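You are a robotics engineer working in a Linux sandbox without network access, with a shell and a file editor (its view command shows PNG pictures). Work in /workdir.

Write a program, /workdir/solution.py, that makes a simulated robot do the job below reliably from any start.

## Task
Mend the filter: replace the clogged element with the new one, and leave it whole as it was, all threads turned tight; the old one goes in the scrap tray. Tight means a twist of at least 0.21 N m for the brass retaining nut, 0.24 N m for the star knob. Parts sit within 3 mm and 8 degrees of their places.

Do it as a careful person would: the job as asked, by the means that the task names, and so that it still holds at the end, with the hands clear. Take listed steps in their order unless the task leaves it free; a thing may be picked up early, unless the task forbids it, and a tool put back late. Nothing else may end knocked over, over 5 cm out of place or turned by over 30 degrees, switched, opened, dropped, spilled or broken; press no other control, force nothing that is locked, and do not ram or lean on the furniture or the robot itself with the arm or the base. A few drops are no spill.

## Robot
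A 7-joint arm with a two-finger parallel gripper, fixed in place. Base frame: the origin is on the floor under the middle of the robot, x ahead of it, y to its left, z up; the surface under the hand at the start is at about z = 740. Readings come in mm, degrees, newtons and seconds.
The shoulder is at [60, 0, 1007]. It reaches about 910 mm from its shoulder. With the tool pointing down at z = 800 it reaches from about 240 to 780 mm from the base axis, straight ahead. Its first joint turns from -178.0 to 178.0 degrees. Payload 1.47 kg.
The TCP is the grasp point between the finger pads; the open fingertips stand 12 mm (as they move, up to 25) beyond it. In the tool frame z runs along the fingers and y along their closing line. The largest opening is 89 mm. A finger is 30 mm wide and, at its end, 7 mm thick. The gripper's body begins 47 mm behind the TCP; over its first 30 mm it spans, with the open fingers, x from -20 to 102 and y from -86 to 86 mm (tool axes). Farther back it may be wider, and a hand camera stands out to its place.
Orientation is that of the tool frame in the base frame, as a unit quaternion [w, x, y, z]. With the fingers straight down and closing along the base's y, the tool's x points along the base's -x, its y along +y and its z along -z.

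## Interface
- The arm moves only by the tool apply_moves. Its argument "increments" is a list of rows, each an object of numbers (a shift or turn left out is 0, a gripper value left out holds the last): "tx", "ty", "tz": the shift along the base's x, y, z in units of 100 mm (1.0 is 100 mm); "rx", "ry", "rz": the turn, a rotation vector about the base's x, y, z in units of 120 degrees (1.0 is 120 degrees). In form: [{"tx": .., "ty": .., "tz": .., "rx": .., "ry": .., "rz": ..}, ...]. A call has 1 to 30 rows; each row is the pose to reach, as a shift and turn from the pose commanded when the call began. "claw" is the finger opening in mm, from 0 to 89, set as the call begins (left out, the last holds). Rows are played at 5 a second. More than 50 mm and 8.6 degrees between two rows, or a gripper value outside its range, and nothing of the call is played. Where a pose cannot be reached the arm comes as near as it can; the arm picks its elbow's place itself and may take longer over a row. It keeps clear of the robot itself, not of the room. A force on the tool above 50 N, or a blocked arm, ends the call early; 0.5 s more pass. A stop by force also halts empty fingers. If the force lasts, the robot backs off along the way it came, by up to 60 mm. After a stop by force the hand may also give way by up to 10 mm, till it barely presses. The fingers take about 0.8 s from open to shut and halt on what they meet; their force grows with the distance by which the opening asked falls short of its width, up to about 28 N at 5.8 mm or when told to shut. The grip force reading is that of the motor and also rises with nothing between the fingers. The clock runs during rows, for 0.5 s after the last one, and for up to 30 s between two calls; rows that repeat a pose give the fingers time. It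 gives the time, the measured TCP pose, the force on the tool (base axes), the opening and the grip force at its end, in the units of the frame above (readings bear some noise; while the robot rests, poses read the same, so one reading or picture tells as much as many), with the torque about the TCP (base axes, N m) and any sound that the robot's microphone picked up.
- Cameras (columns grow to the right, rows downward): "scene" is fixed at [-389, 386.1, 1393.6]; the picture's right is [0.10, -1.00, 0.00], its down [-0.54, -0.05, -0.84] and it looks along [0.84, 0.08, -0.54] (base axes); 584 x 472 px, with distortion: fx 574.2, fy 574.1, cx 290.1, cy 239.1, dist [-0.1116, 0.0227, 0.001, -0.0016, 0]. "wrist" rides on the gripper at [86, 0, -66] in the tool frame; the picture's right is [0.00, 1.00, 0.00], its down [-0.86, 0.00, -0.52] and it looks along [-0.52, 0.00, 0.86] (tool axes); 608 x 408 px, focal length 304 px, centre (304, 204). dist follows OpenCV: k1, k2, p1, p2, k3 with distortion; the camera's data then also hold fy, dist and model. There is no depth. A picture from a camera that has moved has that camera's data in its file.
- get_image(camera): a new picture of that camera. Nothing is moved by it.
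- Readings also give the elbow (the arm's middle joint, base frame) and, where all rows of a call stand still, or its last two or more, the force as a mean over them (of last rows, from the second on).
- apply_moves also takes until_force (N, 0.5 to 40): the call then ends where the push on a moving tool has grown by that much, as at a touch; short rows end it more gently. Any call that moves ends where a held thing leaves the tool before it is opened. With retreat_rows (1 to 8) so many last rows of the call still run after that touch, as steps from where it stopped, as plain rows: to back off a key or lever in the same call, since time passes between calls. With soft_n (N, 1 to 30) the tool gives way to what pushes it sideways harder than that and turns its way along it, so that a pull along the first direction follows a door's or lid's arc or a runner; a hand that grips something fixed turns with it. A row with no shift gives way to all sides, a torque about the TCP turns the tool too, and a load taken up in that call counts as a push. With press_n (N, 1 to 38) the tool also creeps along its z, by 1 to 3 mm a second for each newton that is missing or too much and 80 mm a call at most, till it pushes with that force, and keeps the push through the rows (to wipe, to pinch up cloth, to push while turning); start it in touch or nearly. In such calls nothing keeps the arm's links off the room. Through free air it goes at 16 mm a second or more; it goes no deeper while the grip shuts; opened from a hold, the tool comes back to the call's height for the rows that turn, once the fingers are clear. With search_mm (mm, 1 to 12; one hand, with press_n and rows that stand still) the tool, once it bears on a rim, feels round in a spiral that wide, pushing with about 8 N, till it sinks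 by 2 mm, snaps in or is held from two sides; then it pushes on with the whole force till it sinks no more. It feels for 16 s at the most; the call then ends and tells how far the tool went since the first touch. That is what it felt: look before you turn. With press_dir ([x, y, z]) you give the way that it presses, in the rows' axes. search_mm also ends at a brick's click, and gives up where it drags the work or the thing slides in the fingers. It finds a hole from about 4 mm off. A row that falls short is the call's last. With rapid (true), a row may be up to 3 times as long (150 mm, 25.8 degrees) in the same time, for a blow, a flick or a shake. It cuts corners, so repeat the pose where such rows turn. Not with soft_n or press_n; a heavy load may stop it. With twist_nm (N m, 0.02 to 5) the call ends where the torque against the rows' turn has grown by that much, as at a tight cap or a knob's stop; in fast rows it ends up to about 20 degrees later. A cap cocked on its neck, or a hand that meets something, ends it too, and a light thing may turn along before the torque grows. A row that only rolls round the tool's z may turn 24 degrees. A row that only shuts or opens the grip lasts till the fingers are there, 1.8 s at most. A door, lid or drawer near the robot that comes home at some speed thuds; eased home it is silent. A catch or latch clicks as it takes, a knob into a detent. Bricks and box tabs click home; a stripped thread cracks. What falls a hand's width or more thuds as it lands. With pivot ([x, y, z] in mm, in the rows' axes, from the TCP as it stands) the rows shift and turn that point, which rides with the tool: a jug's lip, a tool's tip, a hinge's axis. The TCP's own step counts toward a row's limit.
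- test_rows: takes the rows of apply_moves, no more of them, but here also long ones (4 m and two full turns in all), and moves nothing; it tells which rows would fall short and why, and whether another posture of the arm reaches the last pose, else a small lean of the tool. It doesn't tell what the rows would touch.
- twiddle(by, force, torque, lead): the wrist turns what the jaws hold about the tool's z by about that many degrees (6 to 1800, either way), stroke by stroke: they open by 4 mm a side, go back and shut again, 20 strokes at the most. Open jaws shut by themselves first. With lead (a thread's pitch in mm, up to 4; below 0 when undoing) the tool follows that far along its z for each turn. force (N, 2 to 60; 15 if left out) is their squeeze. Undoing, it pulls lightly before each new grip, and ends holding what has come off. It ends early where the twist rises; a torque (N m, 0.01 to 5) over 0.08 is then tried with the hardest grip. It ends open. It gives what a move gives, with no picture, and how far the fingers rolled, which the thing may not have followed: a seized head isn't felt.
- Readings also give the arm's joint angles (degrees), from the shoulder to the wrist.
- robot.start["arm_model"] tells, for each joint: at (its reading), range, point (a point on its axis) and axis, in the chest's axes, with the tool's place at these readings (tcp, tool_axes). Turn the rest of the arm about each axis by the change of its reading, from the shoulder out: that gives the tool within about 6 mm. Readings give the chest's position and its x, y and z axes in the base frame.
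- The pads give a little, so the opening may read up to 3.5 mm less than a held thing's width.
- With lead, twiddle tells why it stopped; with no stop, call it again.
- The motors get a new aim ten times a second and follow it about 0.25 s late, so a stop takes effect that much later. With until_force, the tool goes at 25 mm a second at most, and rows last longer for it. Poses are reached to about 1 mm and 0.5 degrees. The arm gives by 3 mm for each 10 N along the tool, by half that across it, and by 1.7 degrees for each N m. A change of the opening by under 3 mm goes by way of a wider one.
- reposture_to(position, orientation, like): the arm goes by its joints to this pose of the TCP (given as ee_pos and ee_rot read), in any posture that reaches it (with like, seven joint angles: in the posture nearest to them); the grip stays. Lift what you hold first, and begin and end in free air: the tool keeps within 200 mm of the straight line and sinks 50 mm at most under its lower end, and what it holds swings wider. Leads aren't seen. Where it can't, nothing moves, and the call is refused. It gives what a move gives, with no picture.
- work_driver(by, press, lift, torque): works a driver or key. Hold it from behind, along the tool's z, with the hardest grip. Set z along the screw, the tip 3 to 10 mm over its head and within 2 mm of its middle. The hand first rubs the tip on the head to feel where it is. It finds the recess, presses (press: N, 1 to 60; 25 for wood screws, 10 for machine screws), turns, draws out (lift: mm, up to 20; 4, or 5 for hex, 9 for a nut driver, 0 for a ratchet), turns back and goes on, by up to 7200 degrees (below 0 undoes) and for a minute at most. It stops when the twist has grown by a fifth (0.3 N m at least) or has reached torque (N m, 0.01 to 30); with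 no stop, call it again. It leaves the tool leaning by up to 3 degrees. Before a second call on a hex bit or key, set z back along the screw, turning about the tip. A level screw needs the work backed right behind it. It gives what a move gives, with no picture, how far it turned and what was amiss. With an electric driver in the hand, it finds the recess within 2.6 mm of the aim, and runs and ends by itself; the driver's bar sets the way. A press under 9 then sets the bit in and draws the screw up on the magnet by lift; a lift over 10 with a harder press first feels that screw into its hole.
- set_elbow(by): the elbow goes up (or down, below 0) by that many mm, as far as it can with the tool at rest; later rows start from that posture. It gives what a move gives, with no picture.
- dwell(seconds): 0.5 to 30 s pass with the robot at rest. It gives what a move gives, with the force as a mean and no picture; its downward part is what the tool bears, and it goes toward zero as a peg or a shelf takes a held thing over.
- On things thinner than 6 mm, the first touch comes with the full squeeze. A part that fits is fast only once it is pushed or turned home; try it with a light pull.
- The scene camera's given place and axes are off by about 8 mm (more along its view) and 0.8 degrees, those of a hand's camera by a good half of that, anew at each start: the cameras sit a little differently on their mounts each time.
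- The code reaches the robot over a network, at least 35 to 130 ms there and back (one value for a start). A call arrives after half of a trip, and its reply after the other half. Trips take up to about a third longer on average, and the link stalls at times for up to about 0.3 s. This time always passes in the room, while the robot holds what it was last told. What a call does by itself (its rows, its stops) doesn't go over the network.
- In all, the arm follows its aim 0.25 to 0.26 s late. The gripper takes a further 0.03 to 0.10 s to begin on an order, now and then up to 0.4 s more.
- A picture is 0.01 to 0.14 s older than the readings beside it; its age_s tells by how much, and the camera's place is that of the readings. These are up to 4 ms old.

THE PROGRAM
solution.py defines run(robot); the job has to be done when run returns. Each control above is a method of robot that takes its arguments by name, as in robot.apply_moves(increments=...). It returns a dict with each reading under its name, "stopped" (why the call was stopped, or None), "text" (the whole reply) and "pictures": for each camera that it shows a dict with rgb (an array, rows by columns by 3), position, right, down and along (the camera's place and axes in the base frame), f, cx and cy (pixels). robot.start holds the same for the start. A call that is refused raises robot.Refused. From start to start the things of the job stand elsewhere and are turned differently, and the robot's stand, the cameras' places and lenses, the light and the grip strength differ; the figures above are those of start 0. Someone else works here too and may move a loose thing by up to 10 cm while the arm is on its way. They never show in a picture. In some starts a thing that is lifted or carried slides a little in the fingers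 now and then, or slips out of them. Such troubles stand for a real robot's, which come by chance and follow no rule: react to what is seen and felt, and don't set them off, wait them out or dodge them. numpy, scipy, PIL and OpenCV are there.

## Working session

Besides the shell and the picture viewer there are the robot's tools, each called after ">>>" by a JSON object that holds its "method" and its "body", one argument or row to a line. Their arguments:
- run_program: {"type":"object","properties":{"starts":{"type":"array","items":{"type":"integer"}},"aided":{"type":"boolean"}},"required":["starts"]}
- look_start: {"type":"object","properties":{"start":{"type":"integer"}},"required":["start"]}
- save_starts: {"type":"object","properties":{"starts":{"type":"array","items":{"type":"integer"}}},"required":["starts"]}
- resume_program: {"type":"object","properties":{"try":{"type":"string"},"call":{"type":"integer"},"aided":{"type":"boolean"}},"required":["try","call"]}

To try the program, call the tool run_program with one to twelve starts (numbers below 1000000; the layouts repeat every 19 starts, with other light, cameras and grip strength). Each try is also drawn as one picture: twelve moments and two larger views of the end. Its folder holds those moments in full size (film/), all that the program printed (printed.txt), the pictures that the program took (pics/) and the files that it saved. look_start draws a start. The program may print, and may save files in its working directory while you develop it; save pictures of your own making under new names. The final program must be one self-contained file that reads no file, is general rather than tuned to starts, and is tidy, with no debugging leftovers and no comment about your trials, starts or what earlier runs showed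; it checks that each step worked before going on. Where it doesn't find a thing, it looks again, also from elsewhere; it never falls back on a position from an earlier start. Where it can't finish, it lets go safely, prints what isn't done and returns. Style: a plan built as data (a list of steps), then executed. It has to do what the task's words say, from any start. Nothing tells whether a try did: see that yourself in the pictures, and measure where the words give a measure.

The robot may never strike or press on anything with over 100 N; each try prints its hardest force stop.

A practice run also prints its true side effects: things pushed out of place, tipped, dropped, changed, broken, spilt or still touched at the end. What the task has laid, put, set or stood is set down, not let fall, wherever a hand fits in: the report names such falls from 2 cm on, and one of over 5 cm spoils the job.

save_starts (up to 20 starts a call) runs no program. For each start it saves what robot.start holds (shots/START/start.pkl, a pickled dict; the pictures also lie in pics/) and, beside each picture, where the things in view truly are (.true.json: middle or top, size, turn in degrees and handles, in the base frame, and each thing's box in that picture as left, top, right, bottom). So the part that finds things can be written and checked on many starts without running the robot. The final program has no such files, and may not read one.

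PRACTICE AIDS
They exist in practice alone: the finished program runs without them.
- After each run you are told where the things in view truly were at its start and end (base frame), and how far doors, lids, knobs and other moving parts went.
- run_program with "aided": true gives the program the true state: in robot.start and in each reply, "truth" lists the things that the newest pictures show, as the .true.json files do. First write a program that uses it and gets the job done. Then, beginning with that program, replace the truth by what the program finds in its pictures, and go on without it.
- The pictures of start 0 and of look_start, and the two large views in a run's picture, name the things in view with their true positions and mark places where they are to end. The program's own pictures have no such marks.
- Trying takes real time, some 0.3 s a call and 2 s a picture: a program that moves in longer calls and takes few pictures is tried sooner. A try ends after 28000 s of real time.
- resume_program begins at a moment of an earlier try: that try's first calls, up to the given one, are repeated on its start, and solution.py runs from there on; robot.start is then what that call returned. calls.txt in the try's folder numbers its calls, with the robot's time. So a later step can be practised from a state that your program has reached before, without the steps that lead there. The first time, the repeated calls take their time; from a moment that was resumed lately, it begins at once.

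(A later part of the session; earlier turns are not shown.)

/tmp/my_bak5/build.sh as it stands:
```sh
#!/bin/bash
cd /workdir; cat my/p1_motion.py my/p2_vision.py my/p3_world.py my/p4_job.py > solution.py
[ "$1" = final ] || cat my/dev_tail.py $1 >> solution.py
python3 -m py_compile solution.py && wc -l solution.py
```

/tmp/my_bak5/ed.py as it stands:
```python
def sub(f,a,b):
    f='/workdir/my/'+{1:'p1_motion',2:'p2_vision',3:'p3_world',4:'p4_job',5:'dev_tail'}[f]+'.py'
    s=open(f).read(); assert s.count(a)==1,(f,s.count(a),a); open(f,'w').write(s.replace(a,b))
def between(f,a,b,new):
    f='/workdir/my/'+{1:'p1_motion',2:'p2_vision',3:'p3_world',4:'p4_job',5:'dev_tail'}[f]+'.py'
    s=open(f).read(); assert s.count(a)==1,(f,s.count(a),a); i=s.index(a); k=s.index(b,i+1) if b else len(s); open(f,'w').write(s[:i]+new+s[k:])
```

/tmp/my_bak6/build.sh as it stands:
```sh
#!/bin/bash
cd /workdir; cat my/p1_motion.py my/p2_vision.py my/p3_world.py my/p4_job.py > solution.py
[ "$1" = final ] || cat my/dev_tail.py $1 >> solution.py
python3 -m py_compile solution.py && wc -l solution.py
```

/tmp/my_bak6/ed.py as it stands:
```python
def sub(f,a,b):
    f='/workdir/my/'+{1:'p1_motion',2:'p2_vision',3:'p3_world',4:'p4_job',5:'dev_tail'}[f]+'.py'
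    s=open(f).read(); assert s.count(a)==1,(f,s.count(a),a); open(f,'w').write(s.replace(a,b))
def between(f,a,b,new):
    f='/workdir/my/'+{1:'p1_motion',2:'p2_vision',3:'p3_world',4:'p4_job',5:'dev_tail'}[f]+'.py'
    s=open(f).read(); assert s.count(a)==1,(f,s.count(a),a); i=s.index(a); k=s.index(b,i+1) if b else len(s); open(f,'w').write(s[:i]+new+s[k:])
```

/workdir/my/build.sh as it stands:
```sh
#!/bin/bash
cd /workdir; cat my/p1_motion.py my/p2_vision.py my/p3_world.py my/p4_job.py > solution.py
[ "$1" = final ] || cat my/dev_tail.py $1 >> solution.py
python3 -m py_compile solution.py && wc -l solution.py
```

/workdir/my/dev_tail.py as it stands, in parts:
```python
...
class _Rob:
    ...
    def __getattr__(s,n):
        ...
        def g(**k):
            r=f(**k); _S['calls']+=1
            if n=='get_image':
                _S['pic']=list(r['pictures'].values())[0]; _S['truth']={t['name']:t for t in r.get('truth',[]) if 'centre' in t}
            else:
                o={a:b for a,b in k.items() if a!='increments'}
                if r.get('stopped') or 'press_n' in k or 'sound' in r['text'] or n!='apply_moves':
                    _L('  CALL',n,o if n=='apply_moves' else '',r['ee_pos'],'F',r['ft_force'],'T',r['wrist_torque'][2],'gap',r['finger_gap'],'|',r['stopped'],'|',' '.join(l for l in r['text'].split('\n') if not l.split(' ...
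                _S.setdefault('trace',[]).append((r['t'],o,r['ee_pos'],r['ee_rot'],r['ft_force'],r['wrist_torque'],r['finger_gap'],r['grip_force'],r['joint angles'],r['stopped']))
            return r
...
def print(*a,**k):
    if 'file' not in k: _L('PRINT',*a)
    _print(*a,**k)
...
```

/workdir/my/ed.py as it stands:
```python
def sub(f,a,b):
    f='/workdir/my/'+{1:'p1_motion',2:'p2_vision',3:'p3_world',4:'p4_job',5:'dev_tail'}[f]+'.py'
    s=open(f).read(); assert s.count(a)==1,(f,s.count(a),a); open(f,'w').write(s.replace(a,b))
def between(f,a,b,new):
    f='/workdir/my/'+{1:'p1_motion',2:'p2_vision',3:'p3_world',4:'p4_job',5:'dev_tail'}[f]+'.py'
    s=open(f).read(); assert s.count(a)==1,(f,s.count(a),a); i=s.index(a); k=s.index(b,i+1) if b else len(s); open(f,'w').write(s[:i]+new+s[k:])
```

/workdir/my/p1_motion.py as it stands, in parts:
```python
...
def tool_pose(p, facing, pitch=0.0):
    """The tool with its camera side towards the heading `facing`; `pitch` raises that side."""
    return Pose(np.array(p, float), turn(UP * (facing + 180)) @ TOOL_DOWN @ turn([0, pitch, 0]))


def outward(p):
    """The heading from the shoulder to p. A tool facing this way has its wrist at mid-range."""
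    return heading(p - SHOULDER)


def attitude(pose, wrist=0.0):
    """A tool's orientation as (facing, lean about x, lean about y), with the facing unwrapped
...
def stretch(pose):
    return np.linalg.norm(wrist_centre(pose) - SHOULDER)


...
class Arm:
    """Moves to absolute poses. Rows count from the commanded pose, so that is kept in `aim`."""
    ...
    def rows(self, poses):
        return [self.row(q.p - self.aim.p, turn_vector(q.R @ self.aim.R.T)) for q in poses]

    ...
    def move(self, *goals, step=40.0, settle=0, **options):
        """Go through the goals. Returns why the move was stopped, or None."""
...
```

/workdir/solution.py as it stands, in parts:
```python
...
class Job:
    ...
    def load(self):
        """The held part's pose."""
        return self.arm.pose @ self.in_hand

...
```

>>> {"method": "run_program", "body": {
  "starts": [1007,1008,1009,1010,1011,1012,1013,1014,1015,1016,1017,1018]
}}

```text
start 1007: the program ran to its end; ended at 821 s after 469 calls; force stops 0; side effects: none; picture: runs/024_start1007/film.png
truly, at the start (base frame, mm): element middle [252.0, 593.0, 786.0], turned -9.0 degrees; filter cover middle [240.0, 453.0, 835.0], turned -45.0 degrees; star knob middle [240.0, 453.0, 891.0], turned -45.0 degrees; scrap tray top [445.0, 382.0, 762.0], turned -45.0 degrees; filter head middle [240.0, 453.0, 829.0], turned -45.0 degrees; filter kit board middle [255.0, 467.0, 749.0], turned -45.0 degrees
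truly, at the end (base frame, mm): filter cover middle [241.0, 452.0, 835.0], turned -45.0 degrees; star knob middle [241.0, 452.0, 891.0], turned 108.0 degrees; clogged element middle [446.0, 381.0, 790.0], turned -135.0 degrees; scrap tray top [446.0, 382.0, 762.0], turned -45.0 degrees; filter head middle [241.0, 452.0, 829.0], turned -45.0 degrees; filter kit board middle [255.0, 467.0, 749.0], turned -45.0 degrees; scrap tray middle [446.0, 382.0, 773.0], turned -45.0 degrees; filter leaflet middle [449.0, 749.0, 873.0], turned -33.0 degrees
lift the cover off: the cover slipped out of the fingers
The retaining nut is turned tight, to 0.44 N m.
The star knob is turned tight, to 0.41 N m.
The filter has its new element and both threads are tight.

start 1008: the program ran to its end; ended at 448 s after 277 calls; force stops 0; side effects: none; picture: runs/024_start1008/film.png
truly, at the start (base frame, mm): element middle [502.0, 439.0, 786.0], turned 24.0 degrees; filter cover middle [440.0, 200.0, 835.0], turned -90.0 degrees; star knob middle [440.0, 200.0, 891.0], turned -90.0 degrees; scrap tray top [535.0, 5.0, 762.0], turned -90.0 degrees; scrap tray middle [535.0, 5.0, 773.0], turned -90.0 degrees; filter head middle [440.0, 200.0, 829.0], turned -90.0 degrees
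truly, at the end (base frame, mm): element middle [502.0, 439.0, 786.0], turned 24.0 degrees; filter cover middle [570.0, 150.0, 803.0], turned -160.0 degrees; brass retaining nut middle [460.0, 325.0, 766.0], turned 26.0 degrees; star knob middle [570.0, 274.0, 769.0], turned 28.0 degrees; clogged element middle [536.0, 5.0, 790.0], turned -179.0 degrees; scrap tray top [535.0, 5.0, 762.0], turned -90.0 degrees; knurled collet nut middle [540.0, 580.0, 752.0], turned 90.0 degrees; knurled collet nut middle [606.0, 580.0, 752.0], turned 90.0 degrees; filter head middle [440.0, 200.0, 829.0], turned -90.0 degrees; knurled collet nut middle [672.0, 580.0, 752.0], turned 90.0 degrees; filter kit board middle [460.0, 200.0, 749.0], turned -90.0 degrees; knurled collet nut middle [738.0, 580.0, 752.0], turned 90.0 degrees; green banded chamfer mill middle [703.0, 649.0, 781.0], turned -90.0 degrees; knurled collet nut middle [804.0, 580.0, 752.0], turned 90.0 degrees; filter leaflet middle [814.0, 125.0, 873.0], turned -100.0 degrees; scrap tray middle [535.0, 5.0, 773.0], turned -90.0 degrees
put the new element on: the fingers do not get round the new element
put the new element on: the fingers do not get round the new element
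put the new element on: the fingers do not get round the new element
put the new element on: the fingers do not get round the new element
put the new element on: the fingers do not get round the new element
put the new element on: the fingers do not get round the new element
Not done: put the new element on; put the retaining nut on; turn the retaining nut tight; put the cover on; put the star knob on; turn the star knob tight; check the result with the hand clear

start 1009: the program ran to its end; ended at 804 s after 471 calls; force stops 0; side effects: none; picture: runs/024_start1009/film.png
truly, at the start (base frame, mm): element middle [328.0, 691.0, 760.0], turned -44.0 degrees; filter cover middle [311.0, 382.0, 835.0], turned -45.0 degrees; star knob middle [311.0, 382.0, 891.0], turned -45.0 degrees; scrap tray top [516.0, 311.0, 762.0], turned -45.0 degrees; scrap tray middle [516.0, 311.0, 773.0], turned -45.0 degrees
truly, at the end (base frame, mm): filter cover middle [312.0, 382.0, 835.0], turned -45.0 degrees; star knob middle [311.0, 382.0, 891.0], turned 95.0 degrees; clogged element middle [518.0, 311.0, 790.0], turned -146.0 degrees; scrap tray top [516.0, 311.0, 762.0], turned -45.0 degrees; filter head middle [311.0, 382.0, 829.0], turned -45.0 degrees; filter kit board middle [325.0, 396.0, 749.0], turned -45.0 degrees; scrap tray middle [516.0, 311.0, 773.0], turned -45.0 degrees; filter leaflet middle [561.0, 662.0, 873.0], turned -42.0 degrees
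The retaining nut is turned tight, to 0.42 N m.
The star knob is turned tight, to 0.45 N m.
The filter has its new element and both threads are tight.

start 1010: the program ran to its end; ended at 769 s after 450 calls; force stops 0; side effects: none; picture: runs/024_start1010/film.png
truly, at the start (base frame, mm): element middle [631.0, 286.0, 768.0], turned 134.0 degrees; filter cover middle [440.0, 100.0, 835.0], turned -90.0 degrees; star knob middle [440.0, 100.0, 891.0], turned -90.0 degrees; scrap tray top [535.0, -95.0, 762.0], turned -90.0 degrees; filter head middle [440.0, 100.0, 829.0], turned -90.0 degrees; filter kit board middle [460.0, 100.0, 749.0], turned -90.0 degrees
truly, at the end (base frame, mm): filter cover middle [439.0, 99.0, 835.0], turned -90.0 degrees; star knob middle [439.0, 99.0, 891.0], turned 54.0 degrees; clogged element middle [535.0, -96.0, 790.0], turned 169.0 degrees; scrap tray top [535.0, -95.0, 762.0], turned -90.0 degrees; filter head middle [439.0, 99.0, 829.0], turned -90.0 degrees; filter kit board middle [460.0, 100.0, 749.0], turned -90.0 degrees; scrap tray middle [535.0, -95.0, 773.0], turned -90.0 degrees; filter leaflet middle [786.0, 3.0, 873.0], turned -78.0 degrees
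The retaining nut is turned tight, to 0.43 N m.
The star knob is turned tight, to 0.46 N m.
The filter has its new element and both threads are tight.

start 1011: the program ran to its end; ended at 761 s after 445 calls; force stops 0; side effects: none; picture: runs/024_start1011/film.png
truly, at the start (base frame, mm): element middle [537.0, 148.0, 786.0], turned -90.0 degrees; filter cover middle [440.0, 100.0, 835.0], turned -90.0 degrees; star knob middle [440.0, 100.0, 891.0], turned -90.0 degrees; scrap tray top [535.0, -95.0, 762.0], turned -90.0 degrees; knurled collet nut middle [540.0, 480.0, 752.0], turned 90.0 degrees; filter head middle [440.0, 100.0, 829.0], turned -90.0 degrees; white banded end mill middle [559.0, 549.0, 781.0], turned -90.0 degrees; knurled collet nut middle [606.0, 480.0, 752.0], turned 90.0 degrees; filter kit board middle [460.0, 100.0, 749.0], turned -90.0 degrees; yellow banded spot drill middle [607.0, 549.0, 781.0], turned -90.0 degrees
truly, at the end (base frame, mm): filter cover middle [441.0, 100.0, 835.0], turned -90.0 degrees; star knob middle [440.0, 99.0, 891.0], turned 51.0 degrees; clogged element middle [535.0, -96.0, 790.0], turned 168.0 degrees; scrap tray top [535.0, -95.0, 762.0], turned -90.0 degrees; filter head middle [440.0, 99.0, 829.0], turned -90.0 degrees; filter kit board middle [460.0, 100.0, 749.0], turned -90.0 degrees; filter leaflet middle [769.0, 208.0, 873.0], turned -82.0 degrees; scrap tray middle [535.0, -95.0, 773.0], turned -90.0 degrees
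The retaining nut is turned tight, to 0.43 N m.
The star knob is turned tight, to 0.63 N m.
The filter has its new element and both threads are tight.

start 1012: the program ran to its end; ended at 782 s after 449 calls; force stops 0; side effects: none; picture: runs/024_start1012/film.png
truly, at the start (base frame, mm): element middle [475.0, 264.0, 786.0], turned -49.0 degrees; filter cover middle [440.0, 100.0, 835.0], turned -90.0 degrees; star knob middle [440.0, 100.0, 891.0], turned -90.0 degrees; scrap tray top [535.0, -95.0, 762.0], turned -90.0 degrees; filter head middle [440.0, 100.0, 829.0], turned -90.0 degrees; filter kit board middle [460.0, 100.0, 749.0], turned -90.0 degrees; scrap tray middle [535.0, -95.0, 773.0], turned -90.0 degrees
truly, at the end (base frame, mm): filter cover middle [440.0, 101.0, 835.0], turned -90.0 degrees; star knob middle [440.0, 101.0, 891.0], turned 62.0 degrees; clogged element middle [535.0, -95.0, 790.0], turned 168.0 degrees; scrap tray top [535.0, -95.0, 762.0], turned -90.0 degrees; filter head middle [440.0, 101.0, 829.0], turned -90.0 degrees; filter leaflet middle [740.0, 103.0, 873.0], turned -88.0 degrees; filter kit board middle [460.0, 100.0, 749.0], turned -90.0 degrees; scrap tray middle [535.0, -95.0, 773.0], turned -90.0 degrees
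The retaining nut is turned tight, to 0.53 N m.
The star knob is turned tight, to 0.45 N m.
The filter has its new element and both threads are tight.

start 1013: the program ran to its end; ended at 770 s after 446 calls; force stops 0; side effects: none; picture: runs/024_start1013/film.png
truly, at the start (base frame, mm): element middle [279.0, 569.0, 786.0], turned -94.0 degrees; filter cover middle [240.0, 453.0, 835.0], turned -45.0 degrees; star knob middle [240.0, 453.0, 891.0], turned -45.0 degrees; scrap tray top [445.0, 382.0, 762.0], turned -45.0 degrees; scrap tray middle [445.0, 382.0, 773.0], turned -45.0 degrees; filter head middle [240.0, 453.0, 829.0], turned -45.0 degrees; filter kit board middle [255.0, 467.0, 749.0], turned -45.0 degrees
truly, at the end (base frame, mm): filter cover middle [241.0, 452.0, 835.0], turned -45.0 degrees; star knob middle [241.0, 452.0, 891.0], turned 106.0 degrees; clogged element middle [446.0, 381.0, 790.0], turned -135.0 degrees; scrap tray top [446.0, 382.0, 762.0], turned -45.0 degrees; filter head middle [241.0, 452.0, 829.0], turned -45.0 degrees; filter kit board middle [255.0, 467.0, 749.0], turned -45.0 degrees; scrap tray middle [446.0, 382.0, 773.0], turned -45.0 degrees; filter leaflet middle [474.0, 716.0, 873.0], turned -26.0 degrees
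The retaining nut is turned tight, to 0.44 N m.
The star knob is turned tight, to 0.48 N m.
The filter has its new element and both threads are tight.

start 1014: the program ran to its end; ended at 827 s after 467 calls; force stops 0; side effects: none; picture: runs/024_start1014/film.png
truly, at the start (base frame, mm): element middle [245.0, 780.0, 786.0], turned -178.0 degrees; filter cover middle [276.0, 559.0, 835.0], turned -45.0 degrees; star knob middle [276.0, 559.0, 891.0], turned -45.0 degrees; scrap tray top [481.0, 488.0, 762.0], turned -45.0 degrees
truly, at the end (base frame, mm): filter cover middle [277.0, 558.0, 835.0], turned -45.0 degrees; star knob middle [276.0, 558.0, 891.0], turned 100.0 degrees; clogged element middle [481.0, 488.0, 790.0], turned -130.0 degrees; scrap tray top [481.0, 488.0, 762.0], turned -45.0 degrees; filter head middle [276.0, 558.0, 829.0], turned -45.0 degrees; filter kit board middle [290.0, 573.0, 749.0], turned -45.0 degrees; filter leaflet middle [517.0, 805.0, 873.0], turned -42.0 degrees; scrap tray middle [481.0, 488.0, 773.0], turned -45.0 degrees
The retaining nut is turned tight, to 0.47 N m.
The star knob is turned tight, to 0.47 N m.
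The filter has its new element and both threads are tight.

start 1015: the program ran to its end; ended at 862 s after 469 calls; force stops 0; side effects: none; picture: runs/024_start1015/film.png
truly, at the start (base frame, mm): element middle [148.0, 589.0, 786.0], turned 123.0 degrees; filter cover middle [240.0, 523.0, 835.0], turned -45.0 degrees; star knob middle [240.0, 523.0, 891.0], turned -45.0 degrees; scrap tray top [445.0, 453.0, 762.0], turned -45.0 degrees; filter head middle [240.0, 523.0, 829.0], turned -45.0 degrees; scrap tray middle [445.0, 453.0, 773.0], turned -45.0 degrees; filter kit board middle [255.0, 537.0, 749.0], turned -45.0 degrees
truly, at the end (base frame, mm): filter cover middle [241.0, 522.0, 835.0], turned -58.0 degrees; star knob middle [240.0, 523.0, 891.0], turned 100.0 degrees; clogged element middle [445.0, 453.0, 790.0], turned -131.0 degrees; scrap tray top [446.0, 452.0, 762.0], turned -45.0 degrees; filter head middle [240.0, 523.0, 829.0], turned -45.0 degrees; filter kit board middle [255.0, 537.0, 749.0], turned -45.0 degrees; filter leaflet middle [391.0, 835.0, 873.0], turned -57.0 degrees; scrap tray middle [446.0, 452.0, 773.0], turned -45.0 degrees
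The retaining nut is turned tight, to 0.43 N m.
put the cover on: the cover slipped out of the fingers
The star knob is turned tight, to 0.53 N m.
The filter has its new element and both threads are tight.

start 1016: the program ran to its end; ended at 815 s after 469 calls; force stops 0; side effects: none; picture: runs/024_start1016/film.png
truly, at the start (base frame, mm): element middle [253.0, 735.0, 786.0], turned -61.0 degrees; filter cover middle [276.0, 488.0, 835.0], turned -45.0 degrees; star knob middle [276.0, 488.0, 891.0], turned -45.0 degrees; scrap tray top [481.0, 417.0, 762.0], turned -45.0 degrees
truly, at the end (base frame, mm): filter cover middle [276.0, 488.0, 835.0], turned -45.0 degrees; star knob middle [276.0, 488.0, 891.0], turned 97.0 degrees; clogged element middle [482.0, 416.0, 790.0], turned -150.0 degrees; scrap tray top [481.0, 417.0, 762.0], turned -45.0 degrees; filter head middle [276.0, 488.0, 829.0], turned -45.0 degrees; filter kit board middle [290.0, 502.0, 749.0], turned -45.0 degrees; scrap tray middle [481.0, 417.0, 773.0], turned -45.0 degrees; filter leaflet middle [608.0, 704.0, 873.0], turned -43.0 degrees
The retaining nut is turned tight, to 0.42 N m.
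The star knob is turned tight, to 0.49 N m.
The filter has its new element and both threads are tight.

start 1017: the program ran to its end; ended at 877 s after 483 calls; force stops 0; side effects: none; picture: runs/024_start1017/film.png
truly, at the start (base frame, mm): element middle [217.0, 804.0, 759.0], turned 131.0 degrees; filter cover middle [170.0, 523.0, 835.0], turned -45.0 degrees; star knob middle [170.0, 523.0, 891.0], turned -45.0 degrees; scrap tray top [375.0, 453.0, 762.0], turned -45.0 degrees
truly, at the end (base frame, mm): filter cover middle [170.0, 523.0, 835.0], turned -45.0 degrees; star knob middle [170.0, 523.0, 891.0], turned 99.0 degrees; clogged element middle [375.0, 453.0, 790.0], turned -125.0 degrees; scrap tray top [375.0, 452.0, 762.0], turned -45.0 degrees; filter head middle [170.0, 523.0, 829.0], turned -45.0 degrees; filter kit board middle [184.0, 537.0, 749.0], turned -45.0 degrees; scrap tray middle [375.0, 452.0, 773.0], turned -45.0 degrees; filter leaflet middle [439.0, 795.0, 873.0], turned -60.0 degrees
The retaining nut is turned tight, to 0.58 N m.
The star knob is turned tight, to 0.54 N m.
The filter has its new element and both threads are tight.

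start 1018: the program ran to its end; ended at 761 s after 442 calls; force stops 0; side effects: none; picture: runs/024_start1018/film.png
truly, at the start (base frame, mm): element middle [95.0, 621.0, 786.0], turned -155.0 degrees; filter cover middle [205.0, 488.0, 835.0], turned -45.0 degrees; star knob middle [205.0, 488.0, 891.0], turned -45.0 degrees; scrap tray top [410.0, 417.0, 762.0], turned -45.0 degrees; scrap tray middle [410.0, 417.0, 773.0], turned -45.0 degrees; filter head middle [205.0, 488.0, 829.0], turned -45.0 degrees
truly, at the end (base frame, mm): filter cover middle [205.0, 488.0, 835.0], turned -46.0 degrees; star knob middle [205.0, 488.0, 891.0], turned 107.0 degrees; clogged element middle [411.0, 417.0, 790.0], turned -130.0 degrees; scrap tray top [410.0, 417.0, 762.0], turned -45.0 degrees; filter head middle [205.0, 488.0, 829.0], turned -45.0 degrees; filter kit board middle [219.0, 502.0, 749.0], turned -45.0 degrees; filter leaflet middle [499.0, 686.0, 873.0], turned -42.0 degrees; scrap tray middle [410.0, 417.0, 773.0], turned -45.0 degrees
The retaining nut is turned tight, to 0.43 N m.
The star knob is turned tight, to 0.42 N m.
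The filter has its new element and both threads are tight.
```

View /workdir/runs/024_start1008/film.png

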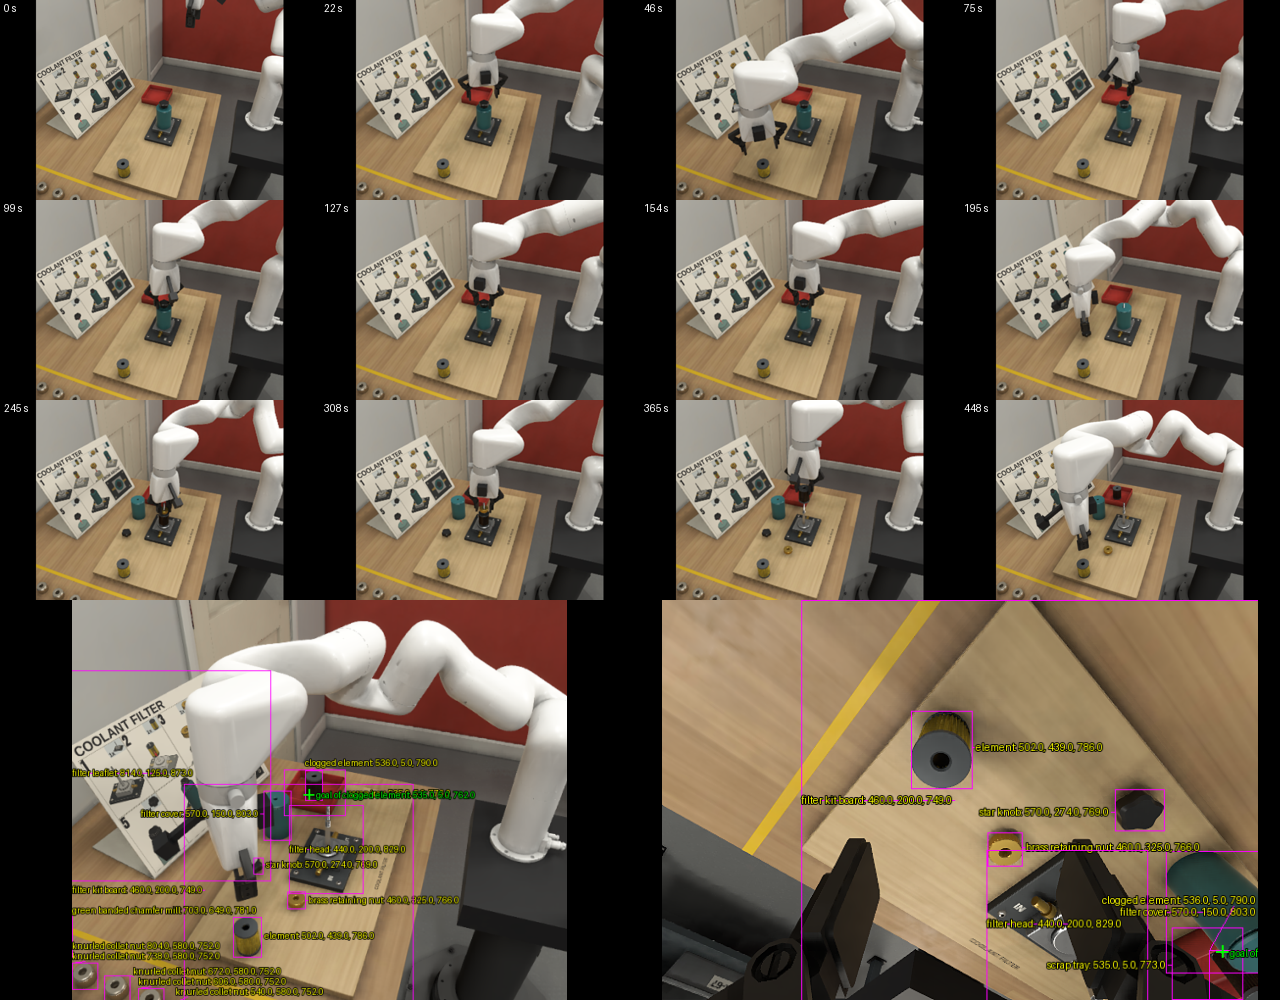

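```bash
cd /workdir; sed -n 200,280p runs/024_start1008/calls.txt | tr '\n' ';'; ls runs/024_start1008 runs/024_start1008/pics | tail -30
```

```text
200 370.1 s apply_moves;201 370.2 s get_image;202 372.2 s apply_moves;203 372.3 s get_image;204 374.7 s apply_moves;205 376.4 s apply_moves;206 377.4 s apply_moves;207 379.5 s apply_moves;208 379.6 s get_image;209 380.1 s get_image;210 380.5 s get_image;211 382.1 s apply_moves;212 385.7 s apply_moves;213 385.8 s get_image;214 387.3 s apply_moves;215 388.2 s apply_moves;216 389.1 s apply_moves;217 389.9 s apply_moves;218 390.8 s apply_moves;219 392.0 s apply_moves;220 393.0 s apply_moves;221 393.9 s apply_moves;222 395.0 s apply_moves;223 395.8 s apply_moves;224 395.9 s get_image;225 397.2 s apply_moves;226 398.1 s apply_moves;227 398.9 s apply_moves;228 399.8 s apply_moves;229 400.7 s apply_moves;230 401.9 s apply_moves;231 402.9 s apply_moves;232 404.2 s apply_moves;233 405.3 s apply_moves;234 406.1 s apply_moves;235 406.1 s get_image;236 407.6 s apply_moves;237 408.5 s apply_moves;238 409.4 s apply_moves;239 410.3 s apply_moves;240 411.2 s apply_moves;241 412.4 s apply_moves;242 413.4 s apply_moves;243 414.5 s apply_moves;244 415.6 s apply_moves;245 416.7 s apply_moves;246 416.8 s get_image;247 418.2 s apply_moves;248 419.1 s apply_moves;249 420.1 s apply_moves;250 421.0 s apply_moves;251 422.0 s apply_moves;252 423.1 s apply_moves;253 424.1 s apply_moves;254 425.5 s apply_moves;255 426.7 s apply_moves;256 427.7 s apply_moves;257 427.8 s get_image;258 429.4 s apply_moves;259 430.3 s apply_moves;260 431.2 s apply_moves;261 432.1 s apply_moves;262 433.0 s apply_moves;263 434.1 s apply_moves;264 435.1 s apply_moves;265 436.5 s apply_moves;266 437.5 s apply_moves;267 438.3 s apply_moves;268 438.3 s get_image;269 439.9 s apply_moves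;270 440.8 s apply_moves;271 441.7 s apply_moves;272 442.5 s apply_moves;273 443.4 s apply_moves;274 444.6 s apply_moves;275 445.6 s apply_moves;276 446.9 s apply_moves;277 448.1 s apply_moves;220_wrist.json
220_wrist.png
226_wrist.json
226_wrist.png
229_wrist.json
229_wrist.png
232_wrist.json
232_wrist.png
237_wrist.json
237_wrist.png
239_wrist.json
239_wrist.png
244_wrist.json
244_wrist.png
245_wrist.json
245_wrist.png
246_wrist.json
246_wrist.png
250_wrist.json
250_wrist.png
261_wrist.json
261_wrist.png
273_wrist.json
273_wrist.png
284_wrist.json
284_wrist.png
296_wrist.json
296_wrist.png
307_wrist.json
307_wrist.png
```

```bash
cd /workdir; cat my/p1_motion.py > solution.py; cat >> solution.py <<'E'

def run(robot):
    arm=Arm(robot); print(robot.start['text'][:1500])
    g=tool_pose([502,439,882],outward(np.array([502,439,882.]))); print(g.p,stretch(g),attitude(arm.pose),attitude(g))
    print(robot.test_rows(increments=arm.rows([g]))['text'][:600])
    arm.move(g,settle=2); print(arm.state['text'][:900])
    print([ (j['at'],j['range']) for j in robot.start.get('arm_model',{}).get('joints',[])])
E
for n in 237 246 250 261; do python3 -c "
import json;d=json.load(open('runs/024_start1008/pics/${n}_wrist.json'));print({k:d[k] for k in ('position','along','right')})"; done
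```

```text
{'position': [621.4, 5.0, 984.5], 'along': [-0.514, -0.0063, -0.8578], 'right': [0.0151, -0.9999, -0.0018]}
{'position': [621.7, 4.7, 951.2], 'along': [-0.5124, -0.0057, -0.8588], 'right': [0.0107, -0.9999, 0.0003]}
{'position': [567.3, 477.4, 970.8], 'along': [-0.3817, -0.3507, -0.8551], 'right': [0.6819, -0.7315, -0.0043]}
{'position': [568.1, 479.5, 969.0], 'along': [-0.3747, -0.3485, -0.8591], 'right': [0.6814, -0.7319, -0.0002]}
```

>>> {"method": "resume_program", "body": {
  "try": "024_start1008",
  "call": 212,
  "aided": true
}}

```text
start 1008: the program ran to its end; ended at 391 s after 2 calls; force stops 1, the hardest at 50 N; side effects: fl head was pushed out of place; picture: runs/025_start1008/film.png
truly, at the start (base frame, mm): element middle [502.0, 439.0, 786.0], turned 24.0 degrees; filter cover middle [440.0, 200.0, 835.0], turned -90.0 degrees; star knob middle [440.0, 200.0, 891.0], turned -90.0 degrees; scrap tray top [535.0, 5.0, 762.0], turned -90.0 degrees; scrap tray middle [535.0, 5.0, 773.0], turned -90.0 degrees; filter head middle [440.0, 200.0, 829.0], turned -90.0 degrees
truly, at the end (base frame, mm): element middle [502.0, 439.0, 786.0], turned 24.0 degrees; filter cover middle [570.0, 149.0, 803.0], turned -162.0 degrees; brass retaining nut middle [457.0, 317.0, 860.0], turned -110.0 degrees; star knob middle [570.0, 274.0, 769.0], turned 28.0 degrees; clogged element middle [457.0, 317.0, 824.0], turned -110.0 degrees; scrap tray top [535.0, 5.0, 762.0], turned -90.0 degrees; filter head middle [457.0, 317.0, 829.0], turned -110.0 degrees; knurled collet nut middle [540.0, 580.0, 752.0], turned 90.0 degrees; knurled collet nut middle [606.0, 580.0, 752.0], turned 90.0 degrees; knurled collet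 nut middle [672.0, 580.0, 752.0], turned 90.0 degrees; filter kit board middle [460.0, 200.0, 749.0], turned -90.0 degrees; knurled collet nut middle [738.0, 580.0, 752.0], turned 90.0 degrees; green banded chamfer mill middle [703.0, 649.0, 781.0], turned -90.0 degrees; knurled collet nut middle [804.0, 580.0, 752.0], turned 90.0 degrees; filter leaflet middle [814.0, 125.0, 873.0], turned -100.0 degrees
t: 389.2
ee_pos: [504.4, 436.3, 1001.1]
ee_rot: [0.008, 0.926, 0.378, 0.003]
ft_force: [0.5, 0.0, -0.3]
mean force: [0.09, -0.19, -0.51]
wrist_torque: [0.01, 0.02, 0.01]
finger_gap: 57.3
grip_force: 0.0
joint angles: [64.1, 33.9, -29.7, 68.6, 15.3, 81.3, -7.9]
elbow: [169.1, 171.2, 1225.7]
joints allow a turn about the tool's z of: [200.0, -180.0]
chest position: [-0.1, -0.2, 1007.1]
chest axes: [[1.0, 0.0, 0.0], [0.0, 1.0, 0.0], [0.0, 0.0, 1.0]]
stops so far: 1, the hardest at 50 N
[502. 439. 882.] 560.4055386310663 [44.41128667 -0.71867123 -0.6646048 ] [44.80489594  0.         -0.        ]
every row is in reach
t: 391.3
ee_pos: [502.5, 438.7, 882.3]
ee_rot: [0.0, 0.925, 0.381, 0.002]
ft_force: [0.6, 0.4, 0.2]
mean force: [-0.16, 0.16, -0.12]
wrist_torque: [0.01, -0.02, 0.01]
finger_gap: 57.3
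grip_force: 0.0
joint angles: [65.9, 37.3, -28.6, 83.4, 18.8, 63.8, -10.8]
elbow: [167.8, 185.3, 1213.9]
joints allow a turn about the tool's z of: [200.0, -180.0]
chest position: [-0.1, -0.2, 1007.1]
chest axes: [[1.0, 0.0, 0.0], [0.0, 1.0, 0.0], [0.0, 0.0, 1.0]]
stops so far: 1, the hardest at 50 N
[]
```

```bash
cd /workdir; python3 - <<'E'
exec(open('my/ed.py').read())
sub(5,"""if r.get('stopped') or 'press_n' in k""","""if r.get('stopped') or 'short' in r['text'] or 'reach' in r['text'] or 'press_n' in k""")
E
my/build.sh; ls runs/024_start1008/film; python3 - <<'E'
import pickle,glob,numpy as np
np.set_printoptions(suppress=True,linewidth=200)
for f in sorted(glob.glob('/workdir/runs/01[58]*/trace.pkl')+glob.glob('/workdir/runs/020*/trace.pkl')):
    q=np.array([r[8] for r in pickle.load(open(f,'rb'))])[3:]; print(f[14:26],q.min(0),q.max(0))
d=pickle.load(open(sorted(glob.glob('/workdir/shots/*/start.pkl'))[0],'rb')); print(d['arm_model'])
E
```

```text
1675 solution.py
00_0s.png
01_22s.png
02_46s.png
03_75s.png
04_99s.png
05_127s.png
06_154s.png
07_195s.png
08_245s.png
09_308s.png
10_365s.png
11_448s.png
015_start1/t [   3.    -9.4  -16.1   83.3  -13.6   34.7 -114.2] [ 44.7  39.4  25.7 135.7  12.4  84.1 118.1]
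015_start10/ [  28.6  -14.8  -26.9   58.2  -55.    28.5 -110.4] [106.1  68.3  56.7 146.5  12.   97.4 128.3]
015_start14/ [  34.9    6.7  -26.8   30.2  -19.8   28.  -107.4] [103.   57.5  36.3 132.5  12.7 110.2 111.1]
015_start2/t [  22.4  -15.   -55.1   75.4  -64.6  -11.5 -114.6] [113.3  61.7  32.7 148.4  13.8  97.6 114.1]
015_start3/t [  -6.   -16.1  -26.2   79.8  -13.2   35.3 -112.7] [ 41.7  43.2  25.6 142.6   9.6  82.2 115.6]
015_start5/t [ -10.7  -25.1  -31.2  108.5  -13.6   28.  -111.8] [ 46.8  16.   18.7 156.5   8.9  82.3 116. ]
015_start7/t [  49.    15.1  -22.9   26.6   -9.9   29.6 -105. ] [ 91.   59.9  19.1 128.   12.7 107.8 111.8]
015_start9/t [  25.5   -6.9  -16.4   56.   -19.6   26.  -108.9] [ 82.2  60.8  44.  140.1   8.8  95.7 114.5]
018_start10/ [   7.3   -7.6  -47.2   59.3  -57.5   27.6 -110.4] [115.9  67.9  59.1 142.7  17.5  97.6 128.4]
018_start11/ [  26.5   -4.2  -46.3   75.   -24.    29.2 -109.3] [106.2  41.4  47.8 145.2  15.8  92.  122.8]
018_start12/ [  13.6  -47.  -141.4   98.3  -51.3   28.6 -129.9] [153.9  53.7   4.6 152.8  54.3  81.4 117.3]
018_start13/ [  24.2   -6.   -76.8   82.2  -20.1   28.4 -114.1] [138.5  37.   41.7 147.4  34.6  89.8 116.7]
018_start15/ [   2.7  -24.9 -100.8   92.9  -16.7   36.3 -114.3] [125.6  52.7  35.2 157.5  54.4  86.  124.8]
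018_start17/ [  22.1  -40.  -139.9  101.1  -38.1   41.3 -126.2] [160.2  56.3   3.  142.   55.8  84.2 115.7]
018_start6/t [  25.    -5.7  -80.6   81.1  -17.4   28.8 -114.5] [140.5  37.2  41.8 146.9  37.1  90.1 116.6]
018_start7/t [  30.6   12.7  -31.4   18.5  -31.    17.6 -105.6] [ 92.   64.2  42.8 124.5  19.5 111.1 118.4]
018_start9/t [  32.2    0.5  -67.4   55.   -13.5   28.8 -113.1] [123.2  61.6  37.6 136.6  38.2  95.2 114.3]
020_start0/t [  55.8    1.5  -74.7   79.7  -12.1   42.4 -113.6] [136.9  45.   13.2 121.9  35.2  89.7 113.9]
020_start14/ [  57.    15.8  -54.5   29.1  -11.6   35.2 -111.8] [118.5  58.2  19.1 120.7  31.4 110.8 116.4]
020_start2/t [  20.3   -6.6  -93.3   54.8 -104.    15.5 -117.9] [139.5  58.6  37.6 129.   45.   86.3 125.1]
020_start3/t [  20.7  -64.8 -138.6   72.5  -61.8   42.2 -123. ] [173.1  48.1   2.7 141.6  51.5  84.5 121.9]
020_start4/t [  26.   -66.1 -122.1   90.1  -62.7   44.8 -127. ] [169.   25.5  -0.9 140.2  29.5  89.5 125.8]
020_start8/t [  35.    13.7  -50.6   56.8  -27.5  -46.5 -109.3] [112.   58.1  41.8 139.   27.4  98.8 120.3]
{'at': [70.37, -5.23, 1.5, 95.48, 0.13, 89.74, -108.15], 'range': [[-175.0, 175.0], [-116.0, 118.0], [-175.0, 175.0], [-3.0, 181.0], [-175.0, 175.0], [-95.0, 178.0], [-175.0, 175.0]], 'point': [[60.0, 0.0, 0.0], [60.0, 0.0, 0.0], [51.0, -25.1, 291.8], [67.3, 24.6, 296.6], [173.9, 350.4, 372.5], [173.9, 350.4, 372.5], [197.6, 422.6, 275.5]], 'axis': [[0.0, 0.0, 1.0], [-0.9419, 0.336, 0.0], [-0.0306, -0.0858, 0.9958], [-0.9503, 0.3114, -0.0024], [0.3114, 0.9503, -0.0045], [-0.9503, 0.3114, -0.0001], [0.0001, 0.0001, -1.0]], 'slides': [False, False, False, False, False, False, False], 'tcp': [197.6, 422.6, 125.7], 'tool_axes': [[-1.0, -0.0001, -0.0001], [-0.0001, 1.0, 0.0001], [0.0001, 0.0001, -1.0]]}
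```

>>> {"method": "run_program", "body": {
  "starts": [1008],
  "aided": true
}}

```text
start 1008: the program ran to its end; ended at 502 s after 307 calls; force stops 0; side effects: none; picture: runs/026_start1008/film.png
truly, at the start (base frame, mm): element middle [502.0, 439.0, 786.0], turned 24.0 degrees; filter cover middle [440.0, 200.0, 835.0], turned -90.0 degrees; star knob middle [440.0, 200.0, 891.0], turned -90.0 degrees; scrap tray top [535.0, 5.0, 762.0], turned -90.0 degrees; scrap tray middle [535.0, 5.0, 773.0], turned -90.0 degrees; filter head middle [440.0, 200.0, 829.0], turned -90.0 degrees
truly, at the end (base frame, mm): element middle [502.0, 439.0, 786.0], turned 24.0 degrees; filter cover middle [570.0, 149.0, 803.0], turned -160.0 degrees; brass retaining nut middle [460.0, 324.0, 766.0], turned -112.0 degrees; star knob middle [569.0, 275.0, 769.0], turned 28.0 degrees; clogged element middle [536.0, 5.0, 790.0], turned -179.0 degrees; scrap tray top [535.0, 5.0, 762.0], turned -90.0 degrees; knurled collet nut middle [540.0, 580.0, 752.0], turned 90.0 degrees; knurled collet nut middle [606.0, 580.0, 752.0], turned 90.0 degrees; filter head middle [440.0, 198.0, 829.0], turned -87.0 degrees; knurled collet nut middle [672.0, 580.0, 752.0], turned 90.0 degrees; filter kit board middle [460.0, 200.0, 749.0], turned -90.0 degrees; knurled collet nut middle [738.0, 580.0, 752.0], turned 90.0 degrees; green banded chamfer mill middle [703.0, 649.0, 781.0], turned -90.0 degrees; knurled collet nut middle [804.0, 580.0, 752.0], turned 90.0 degrees; filter leaflet middle [814.0, 125.0, 873.0], turned -100.0 degrees; scrap tray middle [535.0, 5.0, 773.0], turned -90.0 degrees
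unscrew the retaining nut: the retaining nut slipped out of the fingers
put the new element on: the fingers do not get round the new element
put the new element on: the fingers do not get round the new element
put the new element on: the fingers do not get round the new element
put the new element on: the fingers do not get round the new element
put the new element on: the fingers do not get round the new element
put the new element on: the fingers do not get round the new element
Not done: put the new element on; put the retaining nut on; turn the retaining nut tight; put the cover on; put the star knob on; turn the star knob tight; check the result with the hand clear
t 502.3 calls 307 pics 47
```

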